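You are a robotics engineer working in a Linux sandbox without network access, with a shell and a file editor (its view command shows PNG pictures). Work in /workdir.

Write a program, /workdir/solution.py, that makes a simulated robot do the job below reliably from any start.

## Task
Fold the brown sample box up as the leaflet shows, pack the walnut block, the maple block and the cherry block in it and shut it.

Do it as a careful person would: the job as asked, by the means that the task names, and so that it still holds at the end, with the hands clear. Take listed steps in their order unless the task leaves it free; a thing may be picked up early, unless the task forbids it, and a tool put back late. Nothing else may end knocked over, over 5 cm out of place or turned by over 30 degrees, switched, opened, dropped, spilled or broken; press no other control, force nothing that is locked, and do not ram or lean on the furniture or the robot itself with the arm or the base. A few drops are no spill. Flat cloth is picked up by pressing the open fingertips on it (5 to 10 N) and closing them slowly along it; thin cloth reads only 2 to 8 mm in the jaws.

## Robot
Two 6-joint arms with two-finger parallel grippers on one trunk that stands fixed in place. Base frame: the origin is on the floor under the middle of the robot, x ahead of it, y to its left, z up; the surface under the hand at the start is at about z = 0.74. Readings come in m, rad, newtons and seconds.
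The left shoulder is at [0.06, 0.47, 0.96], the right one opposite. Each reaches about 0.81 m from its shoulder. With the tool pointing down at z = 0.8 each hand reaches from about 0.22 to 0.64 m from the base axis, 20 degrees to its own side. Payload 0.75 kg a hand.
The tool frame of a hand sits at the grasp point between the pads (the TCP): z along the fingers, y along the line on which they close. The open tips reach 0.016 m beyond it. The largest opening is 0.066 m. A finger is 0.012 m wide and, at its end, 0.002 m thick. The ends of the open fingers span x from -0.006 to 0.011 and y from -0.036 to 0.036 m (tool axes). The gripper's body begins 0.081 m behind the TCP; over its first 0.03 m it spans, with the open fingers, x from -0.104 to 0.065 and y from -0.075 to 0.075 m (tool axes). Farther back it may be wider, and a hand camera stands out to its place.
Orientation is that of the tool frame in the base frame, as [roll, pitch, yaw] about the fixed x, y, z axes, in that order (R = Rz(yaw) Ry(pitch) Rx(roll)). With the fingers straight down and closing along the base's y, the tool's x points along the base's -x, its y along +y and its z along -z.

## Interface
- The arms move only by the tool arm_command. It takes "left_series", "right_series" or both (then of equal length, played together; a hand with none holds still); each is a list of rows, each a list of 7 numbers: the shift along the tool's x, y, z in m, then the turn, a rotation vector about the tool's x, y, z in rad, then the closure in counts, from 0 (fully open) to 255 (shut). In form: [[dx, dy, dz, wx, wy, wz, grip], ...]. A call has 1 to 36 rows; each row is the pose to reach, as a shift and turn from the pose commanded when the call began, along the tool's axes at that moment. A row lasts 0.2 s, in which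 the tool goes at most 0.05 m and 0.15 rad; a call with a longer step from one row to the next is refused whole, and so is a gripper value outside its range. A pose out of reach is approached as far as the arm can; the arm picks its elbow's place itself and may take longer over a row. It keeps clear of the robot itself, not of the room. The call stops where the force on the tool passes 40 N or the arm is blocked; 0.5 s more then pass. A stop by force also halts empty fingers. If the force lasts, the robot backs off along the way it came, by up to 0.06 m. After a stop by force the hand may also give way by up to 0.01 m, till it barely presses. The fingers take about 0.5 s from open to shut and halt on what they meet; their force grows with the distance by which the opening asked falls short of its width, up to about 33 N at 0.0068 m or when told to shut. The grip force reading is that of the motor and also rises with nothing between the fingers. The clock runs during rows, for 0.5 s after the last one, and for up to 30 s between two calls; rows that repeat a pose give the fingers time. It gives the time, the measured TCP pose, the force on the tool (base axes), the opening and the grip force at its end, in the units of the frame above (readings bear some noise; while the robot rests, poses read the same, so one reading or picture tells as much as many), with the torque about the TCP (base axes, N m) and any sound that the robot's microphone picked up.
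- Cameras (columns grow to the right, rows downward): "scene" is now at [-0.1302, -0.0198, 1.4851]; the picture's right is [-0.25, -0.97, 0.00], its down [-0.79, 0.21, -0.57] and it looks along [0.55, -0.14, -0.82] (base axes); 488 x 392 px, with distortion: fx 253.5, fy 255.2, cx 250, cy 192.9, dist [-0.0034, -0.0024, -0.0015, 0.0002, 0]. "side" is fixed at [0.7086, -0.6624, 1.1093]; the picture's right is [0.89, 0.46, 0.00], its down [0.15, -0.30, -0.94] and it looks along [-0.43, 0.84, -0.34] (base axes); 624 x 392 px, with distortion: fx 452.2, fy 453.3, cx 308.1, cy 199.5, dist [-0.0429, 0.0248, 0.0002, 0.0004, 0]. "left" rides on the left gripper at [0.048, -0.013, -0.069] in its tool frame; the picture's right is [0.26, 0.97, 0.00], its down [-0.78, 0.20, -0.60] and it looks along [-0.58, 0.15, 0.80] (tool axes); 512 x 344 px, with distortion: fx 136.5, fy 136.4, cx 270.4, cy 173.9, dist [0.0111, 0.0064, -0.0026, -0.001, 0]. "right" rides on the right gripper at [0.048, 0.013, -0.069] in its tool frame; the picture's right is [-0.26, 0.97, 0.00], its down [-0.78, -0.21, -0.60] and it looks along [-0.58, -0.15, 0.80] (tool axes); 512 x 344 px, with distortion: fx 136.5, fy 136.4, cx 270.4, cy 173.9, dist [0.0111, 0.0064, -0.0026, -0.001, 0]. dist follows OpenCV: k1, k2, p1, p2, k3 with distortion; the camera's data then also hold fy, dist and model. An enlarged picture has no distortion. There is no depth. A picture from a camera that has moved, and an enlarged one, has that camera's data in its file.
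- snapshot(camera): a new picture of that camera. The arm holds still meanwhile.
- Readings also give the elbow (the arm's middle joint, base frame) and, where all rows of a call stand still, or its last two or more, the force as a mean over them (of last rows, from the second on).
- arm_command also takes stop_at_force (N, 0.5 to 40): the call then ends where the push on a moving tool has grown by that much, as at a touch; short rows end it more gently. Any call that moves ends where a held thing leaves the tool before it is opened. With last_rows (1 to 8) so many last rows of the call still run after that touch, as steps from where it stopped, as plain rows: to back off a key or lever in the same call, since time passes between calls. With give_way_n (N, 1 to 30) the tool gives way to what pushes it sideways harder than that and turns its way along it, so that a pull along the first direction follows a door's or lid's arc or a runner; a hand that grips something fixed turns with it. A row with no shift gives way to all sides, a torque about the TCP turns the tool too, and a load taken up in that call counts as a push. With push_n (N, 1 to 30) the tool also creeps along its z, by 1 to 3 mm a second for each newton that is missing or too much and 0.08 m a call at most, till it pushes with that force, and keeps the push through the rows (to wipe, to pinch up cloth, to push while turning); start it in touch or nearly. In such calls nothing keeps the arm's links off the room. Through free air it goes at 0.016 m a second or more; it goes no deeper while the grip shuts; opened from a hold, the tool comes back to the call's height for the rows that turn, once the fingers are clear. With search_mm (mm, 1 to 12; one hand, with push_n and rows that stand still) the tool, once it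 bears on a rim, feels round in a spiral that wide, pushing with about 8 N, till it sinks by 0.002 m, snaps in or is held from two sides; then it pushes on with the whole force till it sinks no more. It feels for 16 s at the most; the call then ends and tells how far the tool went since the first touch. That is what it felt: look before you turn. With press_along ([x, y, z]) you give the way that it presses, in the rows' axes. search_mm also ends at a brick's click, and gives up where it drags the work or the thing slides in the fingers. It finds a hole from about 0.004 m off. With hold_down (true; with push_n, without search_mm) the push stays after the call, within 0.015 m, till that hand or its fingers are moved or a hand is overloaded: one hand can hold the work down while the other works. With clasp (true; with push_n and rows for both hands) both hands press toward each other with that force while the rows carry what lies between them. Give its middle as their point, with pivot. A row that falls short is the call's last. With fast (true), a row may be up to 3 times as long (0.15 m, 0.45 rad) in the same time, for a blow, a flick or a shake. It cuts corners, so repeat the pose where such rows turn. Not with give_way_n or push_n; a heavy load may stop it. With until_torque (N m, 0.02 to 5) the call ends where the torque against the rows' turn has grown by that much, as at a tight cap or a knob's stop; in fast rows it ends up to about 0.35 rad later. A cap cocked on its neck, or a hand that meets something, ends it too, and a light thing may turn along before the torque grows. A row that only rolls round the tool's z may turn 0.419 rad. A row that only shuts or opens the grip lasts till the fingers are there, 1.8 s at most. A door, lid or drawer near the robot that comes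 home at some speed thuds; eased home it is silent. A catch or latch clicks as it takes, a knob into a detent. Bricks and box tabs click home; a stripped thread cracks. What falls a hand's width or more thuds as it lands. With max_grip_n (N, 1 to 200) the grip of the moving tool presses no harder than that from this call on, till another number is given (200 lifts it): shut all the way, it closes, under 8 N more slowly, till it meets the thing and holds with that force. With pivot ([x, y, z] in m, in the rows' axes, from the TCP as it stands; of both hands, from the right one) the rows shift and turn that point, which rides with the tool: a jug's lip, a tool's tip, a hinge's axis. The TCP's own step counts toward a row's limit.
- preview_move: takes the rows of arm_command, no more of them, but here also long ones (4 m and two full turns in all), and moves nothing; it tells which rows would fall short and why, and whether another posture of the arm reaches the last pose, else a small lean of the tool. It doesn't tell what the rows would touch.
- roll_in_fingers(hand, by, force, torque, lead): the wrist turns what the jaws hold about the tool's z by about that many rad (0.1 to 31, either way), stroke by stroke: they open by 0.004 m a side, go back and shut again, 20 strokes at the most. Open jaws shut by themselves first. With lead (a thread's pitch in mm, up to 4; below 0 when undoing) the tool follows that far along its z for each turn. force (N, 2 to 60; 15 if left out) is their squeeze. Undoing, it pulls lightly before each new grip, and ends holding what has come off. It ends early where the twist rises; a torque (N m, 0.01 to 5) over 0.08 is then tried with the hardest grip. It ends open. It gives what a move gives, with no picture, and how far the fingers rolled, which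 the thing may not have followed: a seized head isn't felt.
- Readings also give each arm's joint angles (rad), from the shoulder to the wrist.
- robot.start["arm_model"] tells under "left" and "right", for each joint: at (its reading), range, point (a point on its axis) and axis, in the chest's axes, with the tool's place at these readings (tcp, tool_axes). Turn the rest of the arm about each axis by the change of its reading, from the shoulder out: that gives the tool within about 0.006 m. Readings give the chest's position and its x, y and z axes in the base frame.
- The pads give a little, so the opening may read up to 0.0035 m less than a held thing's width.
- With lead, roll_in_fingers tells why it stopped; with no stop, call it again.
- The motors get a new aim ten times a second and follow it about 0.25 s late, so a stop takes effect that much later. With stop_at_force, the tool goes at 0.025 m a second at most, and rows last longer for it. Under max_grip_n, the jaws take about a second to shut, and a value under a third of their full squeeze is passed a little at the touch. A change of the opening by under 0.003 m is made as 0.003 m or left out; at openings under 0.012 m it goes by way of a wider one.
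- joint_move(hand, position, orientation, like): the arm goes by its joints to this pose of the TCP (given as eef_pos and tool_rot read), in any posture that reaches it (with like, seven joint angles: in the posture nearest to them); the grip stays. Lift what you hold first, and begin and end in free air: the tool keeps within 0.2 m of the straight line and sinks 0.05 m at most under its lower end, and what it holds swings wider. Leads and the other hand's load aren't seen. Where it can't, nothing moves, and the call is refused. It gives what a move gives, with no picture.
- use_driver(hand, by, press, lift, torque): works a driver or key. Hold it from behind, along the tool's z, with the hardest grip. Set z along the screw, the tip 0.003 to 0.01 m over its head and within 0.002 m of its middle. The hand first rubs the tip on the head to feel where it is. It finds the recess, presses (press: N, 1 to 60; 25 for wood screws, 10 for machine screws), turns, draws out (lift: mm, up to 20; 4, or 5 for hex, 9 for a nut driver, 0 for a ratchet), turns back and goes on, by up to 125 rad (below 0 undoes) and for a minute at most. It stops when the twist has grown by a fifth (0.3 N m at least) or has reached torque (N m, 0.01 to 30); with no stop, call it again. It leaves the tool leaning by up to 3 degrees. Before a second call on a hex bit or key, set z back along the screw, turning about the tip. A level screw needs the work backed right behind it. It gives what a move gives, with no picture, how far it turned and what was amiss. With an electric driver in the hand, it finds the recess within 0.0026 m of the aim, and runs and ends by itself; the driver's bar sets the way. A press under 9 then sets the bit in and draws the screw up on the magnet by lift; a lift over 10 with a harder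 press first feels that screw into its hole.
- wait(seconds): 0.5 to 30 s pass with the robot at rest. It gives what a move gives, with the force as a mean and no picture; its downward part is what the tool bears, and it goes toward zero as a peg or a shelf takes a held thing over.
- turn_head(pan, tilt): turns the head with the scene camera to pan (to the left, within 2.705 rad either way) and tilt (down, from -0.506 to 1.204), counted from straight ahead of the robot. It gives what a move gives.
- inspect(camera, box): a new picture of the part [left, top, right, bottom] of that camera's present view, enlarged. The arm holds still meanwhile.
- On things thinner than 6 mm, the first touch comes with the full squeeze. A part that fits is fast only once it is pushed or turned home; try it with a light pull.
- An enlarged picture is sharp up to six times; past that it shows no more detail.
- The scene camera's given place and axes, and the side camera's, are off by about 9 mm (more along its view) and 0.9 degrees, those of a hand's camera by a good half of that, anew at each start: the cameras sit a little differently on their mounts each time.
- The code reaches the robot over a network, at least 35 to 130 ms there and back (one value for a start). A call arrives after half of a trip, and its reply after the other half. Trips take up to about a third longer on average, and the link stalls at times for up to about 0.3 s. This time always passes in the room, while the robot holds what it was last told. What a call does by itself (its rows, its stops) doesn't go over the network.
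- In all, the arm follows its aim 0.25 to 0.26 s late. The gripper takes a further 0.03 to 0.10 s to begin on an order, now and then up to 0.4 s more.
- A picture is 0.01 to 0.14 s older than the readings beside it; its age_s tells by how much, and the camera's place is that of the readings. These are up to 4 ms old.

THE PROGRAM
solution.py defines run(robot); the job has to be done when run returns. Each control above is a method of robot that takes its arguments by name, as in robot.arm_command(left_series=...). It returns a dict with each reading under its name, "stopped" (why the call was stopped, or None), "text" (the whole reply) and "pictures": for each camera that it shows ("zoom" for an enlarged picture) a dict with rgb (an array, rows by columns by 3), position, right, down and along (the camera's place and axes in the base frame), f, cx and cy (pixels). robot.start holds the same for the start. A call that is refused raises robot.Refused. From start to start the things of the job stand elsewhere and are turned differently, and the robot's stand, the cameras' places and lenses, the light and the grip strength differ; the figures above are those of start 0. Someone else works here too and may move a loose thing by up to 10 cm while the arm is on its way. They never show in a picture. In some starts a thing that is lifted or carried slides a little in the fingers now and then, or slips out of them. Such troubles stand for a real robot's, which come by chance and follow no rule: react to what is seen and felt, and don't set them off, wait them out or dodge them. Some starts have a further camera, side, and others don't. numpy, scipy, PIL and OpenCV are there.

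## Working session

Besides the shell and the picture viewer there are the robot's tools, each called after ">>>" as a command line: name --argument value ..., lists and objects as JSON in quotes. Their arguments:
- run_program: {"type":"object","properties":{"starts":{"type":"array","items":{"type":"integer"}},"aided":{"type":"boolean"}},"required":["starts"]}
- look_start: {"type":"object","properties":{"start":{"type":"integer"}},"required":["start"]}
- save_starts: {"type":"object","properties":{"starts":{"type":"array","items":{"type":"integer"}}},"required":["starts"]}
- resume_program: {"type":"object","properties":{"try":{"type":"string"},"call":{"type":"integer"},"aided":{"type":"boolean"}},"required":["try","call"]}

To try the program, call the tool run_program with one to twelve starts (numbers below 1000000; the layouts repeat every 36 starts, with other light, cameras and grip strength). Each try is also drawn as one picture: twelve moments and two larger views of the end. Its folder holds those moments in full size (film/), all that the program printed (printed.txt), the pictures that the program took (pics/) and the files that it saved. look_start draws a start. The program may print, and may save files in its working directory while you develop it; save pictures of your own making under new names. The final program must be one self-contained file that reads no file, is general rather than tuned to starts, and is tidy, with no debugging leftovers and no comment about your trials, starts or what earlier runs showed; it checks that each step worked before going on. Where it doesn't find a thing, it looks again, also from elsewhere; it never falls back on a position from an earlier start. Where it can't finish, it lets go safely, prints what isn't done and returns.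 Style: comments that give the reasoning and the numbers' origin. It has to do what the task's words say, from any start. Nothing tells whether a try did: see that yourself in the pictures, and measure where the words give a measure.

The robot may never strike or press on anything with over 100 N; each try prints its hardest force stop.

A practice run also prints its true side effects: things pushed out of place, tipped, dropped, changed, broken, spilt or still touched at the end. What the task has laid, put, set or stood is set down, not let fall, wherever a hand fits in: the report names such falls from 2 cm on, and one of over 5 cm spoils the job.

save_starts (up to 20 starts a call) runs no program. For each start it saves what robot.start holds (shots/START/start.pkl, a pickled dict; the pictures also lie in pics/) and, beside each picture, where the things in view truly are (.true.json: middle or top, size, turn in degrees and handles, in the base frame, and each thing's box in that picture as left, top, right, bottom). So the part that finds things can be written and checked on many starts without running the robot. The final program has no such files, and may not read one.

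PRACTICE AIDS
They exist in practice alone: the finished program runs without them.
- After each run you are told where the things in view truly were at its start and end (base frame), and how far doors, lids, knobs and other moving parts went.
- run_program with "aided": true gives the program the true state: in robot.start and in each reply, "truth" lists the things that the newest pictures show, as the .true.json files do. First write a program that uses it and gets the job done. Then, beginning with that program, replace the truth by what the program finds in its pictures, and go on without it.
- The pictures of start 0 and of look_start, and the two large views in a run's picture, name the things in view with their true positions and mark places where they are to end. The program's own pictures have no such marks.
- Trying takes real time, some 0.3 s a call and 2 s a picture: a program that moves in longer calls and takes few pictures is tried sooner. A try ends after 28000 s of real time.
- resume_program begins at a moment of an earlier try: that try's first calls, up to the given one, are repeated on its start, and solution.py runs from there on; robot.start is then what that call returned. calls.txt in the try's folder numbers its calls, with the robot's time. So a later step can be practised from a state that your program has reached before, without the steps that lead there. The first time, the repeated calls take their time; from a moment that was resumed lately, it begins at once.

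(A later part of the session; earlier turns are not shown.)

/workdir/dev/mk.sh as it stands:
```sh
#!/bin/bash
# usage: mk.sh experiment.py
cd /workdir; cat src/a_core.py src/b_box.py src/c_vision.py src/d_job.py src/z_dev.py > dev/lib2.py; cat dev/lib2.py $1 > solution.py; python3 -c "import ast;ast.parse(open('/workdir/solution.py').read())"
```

```bash
cd /workdir && sed -n 760,1040p src/d_job.py; cat src/z_dev.py
```

```text
        def point(u, z, width, tilt=0, push=(0, 0, 0), shut=False):
            """A waypoint with the inner finger's end at (u, z) mm from the front wall's crease."""
            c, s = cos_sin(tilt)
            tip = hand(u + width * c, z - width * s, width, tilt, 0)
            return Point(tip, 0.0 if shut else width * MM, push, step=0.006)

        def behind(wall, fold):
            """The finger behind the inner wall's edge, or on its face once that leans in."""
            (c, s), (C, S) = cos_sin(wall), cos_sin(wall + fold)
            if wall + fold <= 90:
                return point(45 * c + 50 * C + 3.5, 45 * s + 50 * S - 18, 40, 20, 3 * (C * UP - S * out))
            # Close to the narrow wall top, the finger bends its outer crease before its inner one.
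            lever = 32 - 11 * min(fold / 25, 1) * (wall == 90)
            push = (CREASE_TORQUE / MM / lever if wall == 90 else 4) * (C * UP - S * out) - 2 * out
            return point(45 * c + lever * C + 3.5 * S, 45 * s + lever * S - 1.5 * C, 40, 20, push)

        # The finger sets out a little behind where the panels stand, also after an earlier try.
        angles = self.box.angles
        folded = np.clip(angles["wall top"] + angles["inner wall"] - 20, 0, 80)
        up = [behind(wall, folded) for wall in np.linspace(angles["front wall"] - 6, 90, 12)]
        over, down = [behind(90, fold) for fold in np.linspace(folded, 110, 12)[1:]], []
        # The finger works down the wall's face, for the longest lever, till the tabs meet the floor at 66 degrees.
        for angle in np.linspace(14, 66, 11):
            c, s = cos_sin(angle)
            lever, tilt = min(12 + angle / 1.5, 41), 20 * max(1 - angle / 50, 0)
            inward = 6.8 + lever * c + 1.5 * s
            down.append(point(-inward, 44 - lever * s + 1.5 * c, (inward + 2.5) / cos_sin(tilt)[0], tilt,
                              -(2 + 5 * c) * UP))
        if angles["front wall"] > 78:
            self.travel({arm: down[0].tip}, 0.04)
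        else:
            self.travel({arm: up[0].tip}, 0.04)
            self.move({arm: up + over})
        for _ in range(3):
            self.move({arm: down})
            # Lifting while the jaws shut takes the load off the tabs, which else would jam on the floor.
            self.move({arm: [point(-16, 7, 18, 0, 4 * out, True)] * 2
                       + [point(-9, 8, 11, 0, 4 * (out + UP), True)] * 4})
            if arm.width > DOUBLE_WALL:
                self.move({arm: [point(-9, 8, 11, 0, 6 * out + lift * UP, True) for lift in (12, 12, -3, -3) * 3]})
            if arm.width < DOUBLE_WALL:
                return self.seat_tabs(point(-8.3, 7, 10, shut=True))
            self.move({arm: [point(-35, 9, 38), point(-37, 25, 40), point(-34, 46, 40, 20)]})
        raise Setback("the inner wall does not go down")

    def seat_tabs(self, squeeze):
        """The tabs are a push fit: the right hand keeps them over their slots, the left presses on the wall's top."""
        self.box.angles.update(dict.fromkeys(("front wall", "wall top", "inner wall"), 90))
        self.move({self.right: [squeeze] * 6}, max_grip_n=8)
        for y, force in ((-76, 24), (-78, 28), (-74, 30)):
            self.rise(self.left)
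            self.glance()
            top = pose(self.box.at(-62, y, 47), self.box.place[:3, :3] @ lean(140, 38, 50))
            self.press({self.left: top}, 10)
            self.move({self.left: [Point(top, push=-force * UP, dwell=3)]})
            self.move({self.right: [squeeze] * 6}, max_grip_n=5)
            if self.body.heard.count("click") >= 2:
                break
        self.move({self.right: [Point(squeeze.tip, 0.03, dwell=2)]}, max_grip_n=200)
        self.rise(*self.arms)

    def front_up(self):
        """The ears stop the front wall at 90 degrees, from where it springs back to about 38."""
        self.until("front wall", 32, lambda: self.sweep("front wall", self.right, (0, 45), 0, 92, depth=FRONT), TRAY_Y,
                   first=lambda: self.tip_over("front wall", (0, -103), self.left, "near side", 40, 34, 0.5))

    def front_roll(self):
        """The step is done when the front wall stays up by itself and the tabs have been heard to click."""
        self.body.heard = ""
        for _ in range(4):
            self.settle(TRAY_Y, 0.012)
            self.attempt(self.roll_over)
            self.look("front wall", "wall top", "inner wall")
            if self.box.angles["front wall"] > 78:
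                # Edge on, the inner wall does not show. But only hooked over the ears can it keep the front wall up.
                self.box.angles.update(dict.fromkeys(("front wall", "wall top", "inner wall"), 90))
                if "click" in self.body.heard:
                    return
        raise Trouble("the inner wall's tabs do not click into their slots")

    def hold_front(self):
        """Pin the tray by the top of its double wall, which is 48 mm high."""
        self.press({self.right: pose(self.box.at(0, -77, 48), self.box.place[:3, :3] @ lean(-90, 40, 0))}, 18)
        self.check_box()

    def on_lid(self, back, lid, clear=0):
        """A shut finger on the lid's outside when the two creases are at these angles."""
        # As the lid comes down, the finger draws back from its end to leave room for the other hand.
        short = 18 + 1.55 * max(lid - 18, 0)
        panel = Box(self.box.place, {"back wall": back, "lid": lid}).panel("lid")
        # Under a low lid the hand is steeper, to keep its camera off the table.
        R = self.box.place[:3, :3] @ lean(90, np.interp(back, (8, 20), (38, 50)), 90)
        # While the lid is flatter than the finger, its end rides on the finger's side as on a ramp.
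        ramp = max(1.5 + short * (panel[:3, 2] @ R[:, 2]) / min(panel[:3, 0] @ R[:, 2], -0.5), 0)
        half = 1.5 + 6 * abs(panel[:3, 2] @ R[:, 0]) + ramp + clear
        end = DEPTH["lid"] + DEPTH["flap"] * (self.box.angles["flap"] < 20)
        tip = pose(apply(panel, np.array([end - short, 0, -half]) * MM), R)
        return tip @ pose([0, 0, max(TABLE + 0.008 - tip[2, 3], 0) / R[2, 2]])

    def reach_behind_lid(self, clear):
        behind = self.on_lid(self.box.angles["back wall"], self.box.angles["lid"], clear)
        outside = behind @ pose([0, 0, -0.045])
        self.travel({self.left: outside}, 0.0)
        self.move({self.left: [Point(outside, step=0.015), Point(behind, step=0.01)]})

    def raise_lid(self):
        """Push the lid up till the back wall stands against the ears; its own crease gives by 18 degrees meanwhile."""
        back, lid = self.box.angles["back wall"], self.box.angles["lid"]
        self.move({self.left: [Point(self.on_lid(back + s * (91 - back), lid + s * (max(lid, 18) - lid)), step=0.015)
                               for s in np.linspace(0, 1, 12)]})

    def back_up(self):
        """The right hand tips the box forward for a moment, so that the left one gets under the lid's end."""
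        tipped = turn(self.box.crease("front wall"), -12)
        self.pinch(self.right, "front wall", 0, [lambda tip: tipped @ tip])
        self.box.angles["back wall"] = max(self.box.angles["back wall"], 10)
        self.reach_behind_lid(9)
        self.move({self.right: [Point(inverse(tipped) @ self.right.tip(self.right.planned), push=-8 * UP, step=0.004)]})
        self.raise_lid()
        self.robot.wait(seconds=3)
        self.move({self.left: [Point(self.on_lid(a, 0, 5), step=0.015) for a in np.linspace(90, 38, 7)]
                   + [Point(self.on_lid(38, 0, 5) @ pose([0, 0, -0.045]), step=0.012)]})
        self.box.angles.update({"back wall": set_after(90), "lid": 6})
        self.let_go(self.right)
        self.rise(*self.arms)

    def back_wall(self):
        """Till the lid is shut nothing holds the back wall upright; it springs back to about 42 degrees."""
        self.until("back wall", 33, self.back_up)

    def press_lid_flat(self):
        """Push the lid down to the table from its inside, and keep it there till the crease has relaxed."""
        def on_inside(share, clear=0):
            angles = {name: share * self.box.angles[name] for name in LOOSE["back wall"]}
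            spot = apply(Box(self.box.place, angles).panel("lid"), np.array([60, 0, 3.5 + clear]) * MM)
            return pose(spot, self.box.place[:3, :3] @ lean(0, 0, 90))

        self.hold_front()
        self.travel({self.left: on_inside(1, 12)}, 0.0)
        self.move({self.left: [Point(on_inside(1, 12), step=0.015)]
                   + [Point(on_inside(s), step=0.008) for s in np.linspace(1, 0, 10)]
                   + [Point(on_inside(0), push=-10 * UP)]})
        self.robot.wait(seconds=30)
        self.rise(*self.arms)

    def lay_lid_back(self):
        """The lid gives way in the air, so wings and flap can only be creased while the table backs it."""
        for _ in range(4):
            self.settle(BLANK_Y, 0.025)
            self.attempt(self.press_lid_flat)
            self.look(*LOOSE["back wall"])
            if self.box.angles["back wall"] + self.box.angles["lid"] < 8:
                return
        raise Trouble("the lid does not stay down")

    def wings(self):
        """Both get their first bend before either stands up, as a standing one would swing into the pinning hand."""
        firsts = {"near wing": lambda: self.tip_over("near wing", (-90, 185), self.right, "far side", 45),
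                  "far wing": lambda: self.tip_over("far wing", (90, 185), self.right, "near side", 45)}
        for name, first in firsts.items():
            self.until(name, 2, first)
        for name, x in (("near wing", 22), ("far wing", -15)):
            # A wing that leans out at all would land on the side wall's top when the lid comes down.
            self.until(name, 92, lambda: self.sweep(name, self.left, (x, 165), 27, 162, 6), first=firsts[name])

    def flap(self):
        """The flap is left at about 70 degrees: its spring against the inner wall is all that keeps the lid shut."""
        self.until("flap", 56, lambda: self.sweep("flap", self.left, (-40, 176), 42, 128), -0.125, 0.02,
                   lambda: self.tip_over("flap", (0, 294), self.right, "front wall", 0, 36, 0.7))

    def lid_up(self):
        self.until("back wall", 33, self.back_up, TRAY_Y)

    def pack(self):
        """Each move is chosen from a new picture, so the step ends only when all three blocks are seen in the box."""
        for _ in range(12):
            self.look()
            self.settle(TRAY_Y, 0.015)
            self.find_blocks()
            move = self.packing_move()
            if not move:
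                return self.need_all_blocks()
            self.attempt(move)
        raise Trouble("not all blocks are in the box")

    def astride(self, lid, flap, width=46, lever=25):
        """The right hand astride the lid's end: one fingertip on the lid, the other on the flap's outside."""
        c, s = cos_sin(flap)
        toe = np.array([lever * c + 1.5 * s, 0, lever * s - 1.5 * c])
        slope = np.arcsin((toe[2] + 1.5) / width)
        middle = toe - width / 2 * np.array([np.cos(slope), 0, np.sin(slope)])
        crease = Box(self.box.place, {"back wall": 90, "lid": lid}).crease("flap")
        return pose(apply(crease, middle * MM), self.box.place[:3, :3] @ lean(-90, np.degrees(slope) + lid - 90, 0))

    def tuck(self):
        """The left hand brings the lid down and then backs the box, while the right one guides the flap in."""
        left, right = self.arms
        self.hold_front()
        rear, start = self.box.place[:3, 1], self.box.angles["flap"]
        self.reach_behind_lid(20)
        self.raise_lid()
        self.move({left: [Point(self.on_lid(91, lid), step=0.01)
                          for lid in np.linspace(np.clip(self.box.angles["lid"], 18, 58), 58, 10)]})
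        holding, first = right.tip(right.planned), self.astride(68, start - 16)
        over = moved(first, 0.06 * UP)
        self.move({right: [Point(moved(holding, 0.002 * UP), step=0.001),
                           Point(holding @ pose([0, 0, -0.05]), step=0.012), Point(moved(over, -0.06 * rear), 0.046),
                           Point(over), Point(first, step=0.008)]}, max_grip_n=200)
        stop = pose(self.box.at(0, 88, 32), self.box.place[:3, :3] @ lean(90, 35, 90))
        self.move({left: [Point(left.tip(left.planned) @ pose([0, 0, -0.03]), step=0.01),
                          Point(moved(stop, 0.025 * rear + 0.05 * UP)),
                          Point(moved(stop, 0.012 * rear), step=0.012), Point(stop, step=0.004)]})
        # The flap's edge clears the inner wall from 96 degrees on, and is 8 mm inside with the lid at 79.
        states = list(zip(np.linspace(68, 71, 12), np.linspace(start - 16, 110, 12)))
        states += [(lid, 110) for lid in np.linspace(71, 80, 8)]
        # At the fingertip, the flap's spring grows by 0.13 N for each degree.
        pushes = [0.13 * max(flap - start, 0) * rear for _, flap in states]
        self.move({right: [Point(self.astride(*state), push=push, step=1) for state, push in zip(states, pushes)],
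                   left: [Point(stop, push=-push, step=1) for push in pushes]})
        # The fingertip on the lid stays put while the jaws open. A hand that drew back would take the box along.
        self.move({right: [Point(self.astride(81, 56, 60, 16), 0.06, step=0.002)], left: [Point(stop)]})
        self.move({left: [Point(moved(stop, 0.008 * rear), step=0.002)]})
        self.lid_home()

    def lid_home(self):
        """Press the lid level once its flap is inside. The creases lose part of their spring while it is kept down."""
        # The hand leans, so that the inner fingertip is at the shut lid's 48 mm while the outer clears the front wall.
        home = pose(self.box.at(0, -56, 50.5), self.box.place[:3, :3] @ lean(90, 6, 0))
        if self.right.tip()[2, 3] > TABLE + 0.15:
            self.approach({self.right: home}, 0.06)
        self.move({self.right: [Point(moved(home, 0.015 * UP), step=0.005),
                                Point(home, push=-3 * UP, step=0.003, dwell=2)]})
        self.robot.wait(seconds=30)
        self.move({self.right: [Point(moved(home, 0.01 * UP), step=0.002)]})
        self.box.angles.update({"back wall": 90, "lid": 90})
        self.rise(*self.arms)

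    def shut(self):
        for _ in range(4):
            self.lid_up()
            self.settle(TRAY_Y, 0.025)
            # A lid that stays within 30 degrees of level is held by its flap; a free one springs back by 60 or more.
            self.attempt(self.lid_home if self.box.lid_ajar() < 30 else self.tuck)
            self.look("back wall", "lid")
            if self.box.lid_ajar() < 4:
                return
        raise Trouble("the lid does not stay shut")


def run(robot):
    job = Job(robot)
    steps = [("calibrating", job.begin), ("putting the blocks aside", job.clear_table),
             ("far side", job.far_side), ("near side", job.near_side), ("ears", job.ears),
             ("front wall", job.front_up), ("inner wall", job.front_roll), ("back wall", job.back_wall),
             ("laying the lid back", job.lay_lid_back), ("wings", job.wings), ("flap", job.flap),
             ("raising the lid", job.lid_up), ("packing", job.pack), ("shutting", job.shut)]
    setbacks = 0
    while steps:
        try:
            steps[0][1]()
            del steps[0]
        except Exception as trouble:
            # Whatever went wrong, the hands let go. Each step starts from what is seen, so it can be begun again.
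            setbacks += 1
            with contextlib.suppress(Setback, robot.Refused):
                job.back_off()
                job.retire(*job.arms)
            if isinstance(trouble, Trouble) or setbacks > 3:
                print(f"Stopped: {trouble}. Not done: {', '.join(words for words, _ in steps)}.")
                return
            print("setback:", trouble)
    print("The box is folded, packed and shut.")


# ---------------------------------------------------------------- dev harness
import pickle, time, os, traceback, copy, sys
np.set_printoptions(precision=3, suppress=True, linewidth=170)
def truth_name(n):
    n=n.replace('brown sample box ','').replace('right','far').replace('left','near').replace('lid wing','wing').replace('lid flap','flap')
    return n
def short(n): return ''.join(w[0] for w in n.replace('wing','Wing').split()) if ' ' in n else n
class Rec:
    def __init__(s,robot):
        s._r=robot; s.start=robot.start; s.Refused=robot.Refused; s.log=[]; s.truth={}; s.n=0; s.base=0; s.tag=''; s.t0=time.time(); s.fresh=set(); s.said={}; s.why=None
        s._tr(robot.start)
    def _tr(s,r):
        t=r.get('truth')
        if t is None: return
        if isinstance(t,dict): t=t['things']
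        s.fresh=set()
        for x in t:
            k=truth_name(x['name']); s.truth[k]=x; s.fresh.add(k)
    def __getattr__(s,k):
        if k.startswith('_'): raise AttributeError(k)
        def f(**a):
            r=getattr(s._r,k)(**a); s.n+=1; s._tr(r)
            keep=dict(r)
            if 'pictures' in keep: keep['pictures']={c:dict(p,rgb=cv2.imencode('.png',p['rgb'])[1]) for c,p in (r['pictures'] or {}).items()}
            s.log.append(dict(call=k,args=a,r=keep,tag=s.tag,why=s.why,n=s.base+s.n,extra=s.extra() if keep.get('pictures') else None))
            ex=[l for l in r['text'].split('\n') if l and k in('arm_command','wait','joint_move') and not l.startswith(('left_','right_','time','chest','head','left joints','right joints','stops so far'))]
            if ex: print('  !',s.base+s.n,s.tag,[x[:160] for x in ex])
            return r
        return f
    def extra(s): return None
    def place(s):
        b=s.truth['brown sample box']; yaw=np.radians(b['yaw'])
        if all(k in s.fresh for k in('front wall','back wall')):
            d=np.subtract(s.truth['back wall']['pivot'],s.truth['front wall']['pivot']); y2=np.arctan2(-d[0],d[1])
            yaw+=np.clip(0.7*wrap(y2-yaw),-0.009,0.009)
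        return on_table(b['centre'][0],b['centre'][1],yaw)
    def angles(s): return {k:s.truth[k]['now'] for k in PANELS if k in s.truth}
    def block(s,n):
        b=s.truth[n+' block']; return on_table(b['centre'][0],b['centre'][1],np.radians(b['yaw']),b['centre'][2]-TABLE)
    def state(s):
        b=s.truth['brown sample box']
        return '%s y%g t%g '%(b['centre'][:2],b['yaw'],b.get('tilt',0))+' '.join('%s%s=%.0f'%(short(k),'' if k in s.fresh else '?',v) for k,v in s.angles().items() if abs(v)>0.6 and abs(v-s.said.get(k,0))>1.5 and not s.said.update({k:v}))
class Aided(Job):
    """real perception; the truth is only printed"""
    G=None; traced=()
    def N(s): return s.robot.base+s.robot.n
    def known(s): return s.G is not None and 'brown sample box' in s.robot.truth
    def begin(s):
        Job.begin(s)
        if s.robot.truth: s.G=s.box.place@inverse(s.robot.place()); print('G',untwist(s.G)*1000)
        print('head',untwist(inverse(s.head.told)@s.head.pose)*1e3,'leaflet',s.leaflet.min(0),'edge %.3f'%s.table_edge)
    def glance(s,*loose):
        f=sys._getframe(1); caller=f.f_back.f_code.co_name if f.f_code.co_name in('look','check_box') else f.f_code.co_name
        s.robot.why=('look',loose,caller); t=time.process_time(); b=s.box; ok=Job.glance(s,*loose); s.robot.why=None
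        txt='    look %d %s %s'%(s.N(),caller,'' if ok else 'NOT FOUND'); show=loose or not ok or caller=='settle' or s.box.away_from(b)>0.006
        if s.known():
            tb=Box(s.G@s.robot.place(),s.robot.angles()); d=s.box.numbers()-tb.numbers(); d[:2]*=1e3; d[2]=np.degrees(wrap(d[2]))
            show=show or np.abs(d[:2]).max()>3 or abs(d[2])>1.5
            txt+=' moved %.0f err %.1f %.1f %.1f '%(s.box.away_from(b)*1e3,*d[:3])+' '.join('%s=%.0f/%.0f'%(short(n),s.box.angles[n],tb.angles[n]) for n,e in zip(CREASES,d[3:]) if n in loose or (abs(e)>7 and n in s.robot.fresh and not('ront' in n and 'ear' in n[-3:] and tb.angles['inner wall']>50) and tb.angles['lid']<60))
        else: txt+=' %s '%s.box.numbers()[:3]+' '.join('%s=%.0f'%(short(n),s.box.angles[n]) for n in loose)
        if show: print(txt,'cpu %.1f'%(time.process_time()-t))
        return ok
    def look_down(s,name):
        s.robot.why=('down',name); a=s.box.angles[name]; Job.look_down(s,name); s.robot.why=None
        print('      down',s.N(),'%.0f -> %.0f'%(a,s.box.angles[name]))
    def tblock(s,n): return s.G@s.robot.block(n)
    def berr(s,n,b):
        if not s.known(): return ''
        D=inverse(s.tblock(n))@b.place; return 'e(%.0f %.0f %.0f %.0f)'%(*D[:3,3]*1e3,np.degrees(wrap(yaw_of(D),np.pi)))
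    def find_blocks(s):
        s.robot.why=('blocks',); Job.find_blocks(s); s.robot.why=None
        print('    blocks',s.N(),*['%s %.3f %.3f %.0f %s'%(n[0],*b.place[:2,3],np.degrees(yaw_of(b.place)),s.berr(n,b)) for n,b in s.blocks.items()])
    def block_shift(s,name,arm):
        s.robot.why=('hover',name,arm.name)
        try: r=Job.block_shift(s,name,arm)
        finally: s.robot.why=None
        print('      hover',s.N(),name[0],arm.name[0],s.berr(name,s.blocks[name]),'edge'*(s.blocks[name].size is ON_EDGE)); return r
    def in_fingers(s,name,arm,planned):
        s.robot.why=('held',name,arm.name)
        try: r=Job.in_fingers(s,name,arm,planned)
        finally: s.robot.why=None
        tilt=s.robot.truth.get(name+' block',{}).get('tilt',0)
        if abs(r[1])>0.004 or tilt>3: print('      held',s.N(),name[0],'off %.0f'%(r[1]*1e3),s.berr(name,Block(arm.tip()@planned)),'tilt',tilt)
        return r
    def move(s,paths,**o):
        Job.move(s,paths,**o); f=sys._getframe(1)
        if f.f_code.co_name in s.traced: s.note('%s:%d'%(f.f_code.co_name,f.f_lineno-f.f_code.co_firstlineno),list(paths)[0])
    def note(s,what,arm,info=(),half=0.16):
        s.zoom(s.box.at(0,65),0.29)
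        print('  ',what,s.N(),((apply(inverse(s.box.place),arm.tip()[:3,3]))*1e3).round(1),((arm.tip()-arm.tip(arm.planned))[:3,3]*1e3).round(1),'w%.1f g%.1f'%(arm.width*1e3,s.body.reply[arm.name+'_gripper_force']),arm.force,s.robot.state())
    def mark(s,name):
        n=s.robot.base+s.robot.n
        s.marks[name]=copy.deepcopy(dict(n=n,arms=[a.__dict__ for a in s.arms],truth=s.robot.truth,job=plain({k:v for k,v in s.__dict__.items() if k not in('robot','body','left','right','arms','marks')})))
        print('MARK',name,n,'t %.0f'%s.body.reply['time'])
def plain(x):
    if isinstance(x,(Box,View,Block)): return ('obj',type(x).__name__,x.__dict__)
    if isinstance(x,dict): return {k:plain(v) for k,v in x.items()}
    return x
def unplain(x):
    if isinstance(x,tuple) and len(x)==3 and isinstance(x[0],str) and x[0]=='obj':
        o=object.__new__(globals()[x[1]]); o.__dict__.update({'base':'floor',**x[2]}); return o
    if isinstance(x,dict): return {k:unplain(v) for k,v in x.items()}
    return x
def play(robot,steps,source=None,cls=None,quiet=False):
    """source: (glob of runs, mark): the run whose mark matches the present readings is taken."""
    import glob
    real=sys.stdout
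    if quiet: sys.stdout=open('out.txt','w')
    robot=Rec(robot); job=(cls or Aided)(robot); job.marks={}
    if source:
        best=[]
        for f in glob.glob('/workdir/runs/%s/marks.pkl'%source[0]):
            m=pickle.load(open(f,'rb')).get(source[1])
            if m: best.append((sum(np.abs(a.q-c['q']).sum() for a,c in zip(job.arms,m['arms'])),f,m))
        d,f,m=min(best,key=lambda b:b[0]); print('resumed',f,source[1],round(d,4))
        for a,c in zip(job.arms,m['arms']): a.__dict__.update(c)
        job.body.read(robot.start); job.__dict__.update(unplain(m['job'])); robot.base=m['n']
        for k,v in m['truth'].items(): robot.truth.setdefault(k,v)
    robot.extra=lambda:dict(q=[a.q.copy() for a in job.arms],width=[a.width for a in job.arms],cal=[(a.offsets,a.shift,a.mount) for a in job.arms],G=job.G,head_error=job.head_error,card=dict(job.card),leaflet=job.leaflet,truth=copy.deepcopy(robot.truth),fresh=set(robot.fresh),box=job.box and (job.box.place.copy(),dict(job.box.angles)),blocks={n:(b.place.copy(),b.size) for n,b in job.blocks.items()})
    try:
        for step in steps:
            name=step if isinstance(step,str) else step.__name__
            robot.tag=name; print('==',name)
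            getattr(job,step)() if isinstance(step,str) else step(job)
            job.mark(name)
    except Exception: traceback.print_exc(file=__import__('sys').stdout)
    job.mark('end')
    pickle.dump(job.marks,open('marks.pkl','wb')); pickle.dump(robot.log,open('log.pkl','wb'))
    sys.stdout.flush(); sys.stdout=real
    print('real s',round(time.time()-robot.t0),'calls',robot.n)
ALL=['begin','clear_table','far_side','near_side','ears','front_up','front_roll','back_wall','lay_lid_back','wings','flap','lid_up','pack','shut']
```

```bash
cd /workdir && dev/mk.sh dev/x1.py && tail -3 solution.py && cat dev/o.sh
```

```text
ALL=['begin','clear_table','far_side','near_side','ears','front_up','front_roll','back_wall','lay_lid_back','wings','flap','lid_up','pack','shut']
def run(robot):
    play(robot,ALL,quiet=True)
#!/bin/bash
# usage: o.sh RUN from-mark [width]
sed -n "/== $2/,\$p" /workdir/runs/$1/out.txt | grep -v "^  File\|~~\|\^\^\|^    [a-zA-Z_.]*[( ].*(\|^Traceback" | sed 's/ [a-z]*?\?=-\?1\b//g' | cut -c1-${3:-170}
```

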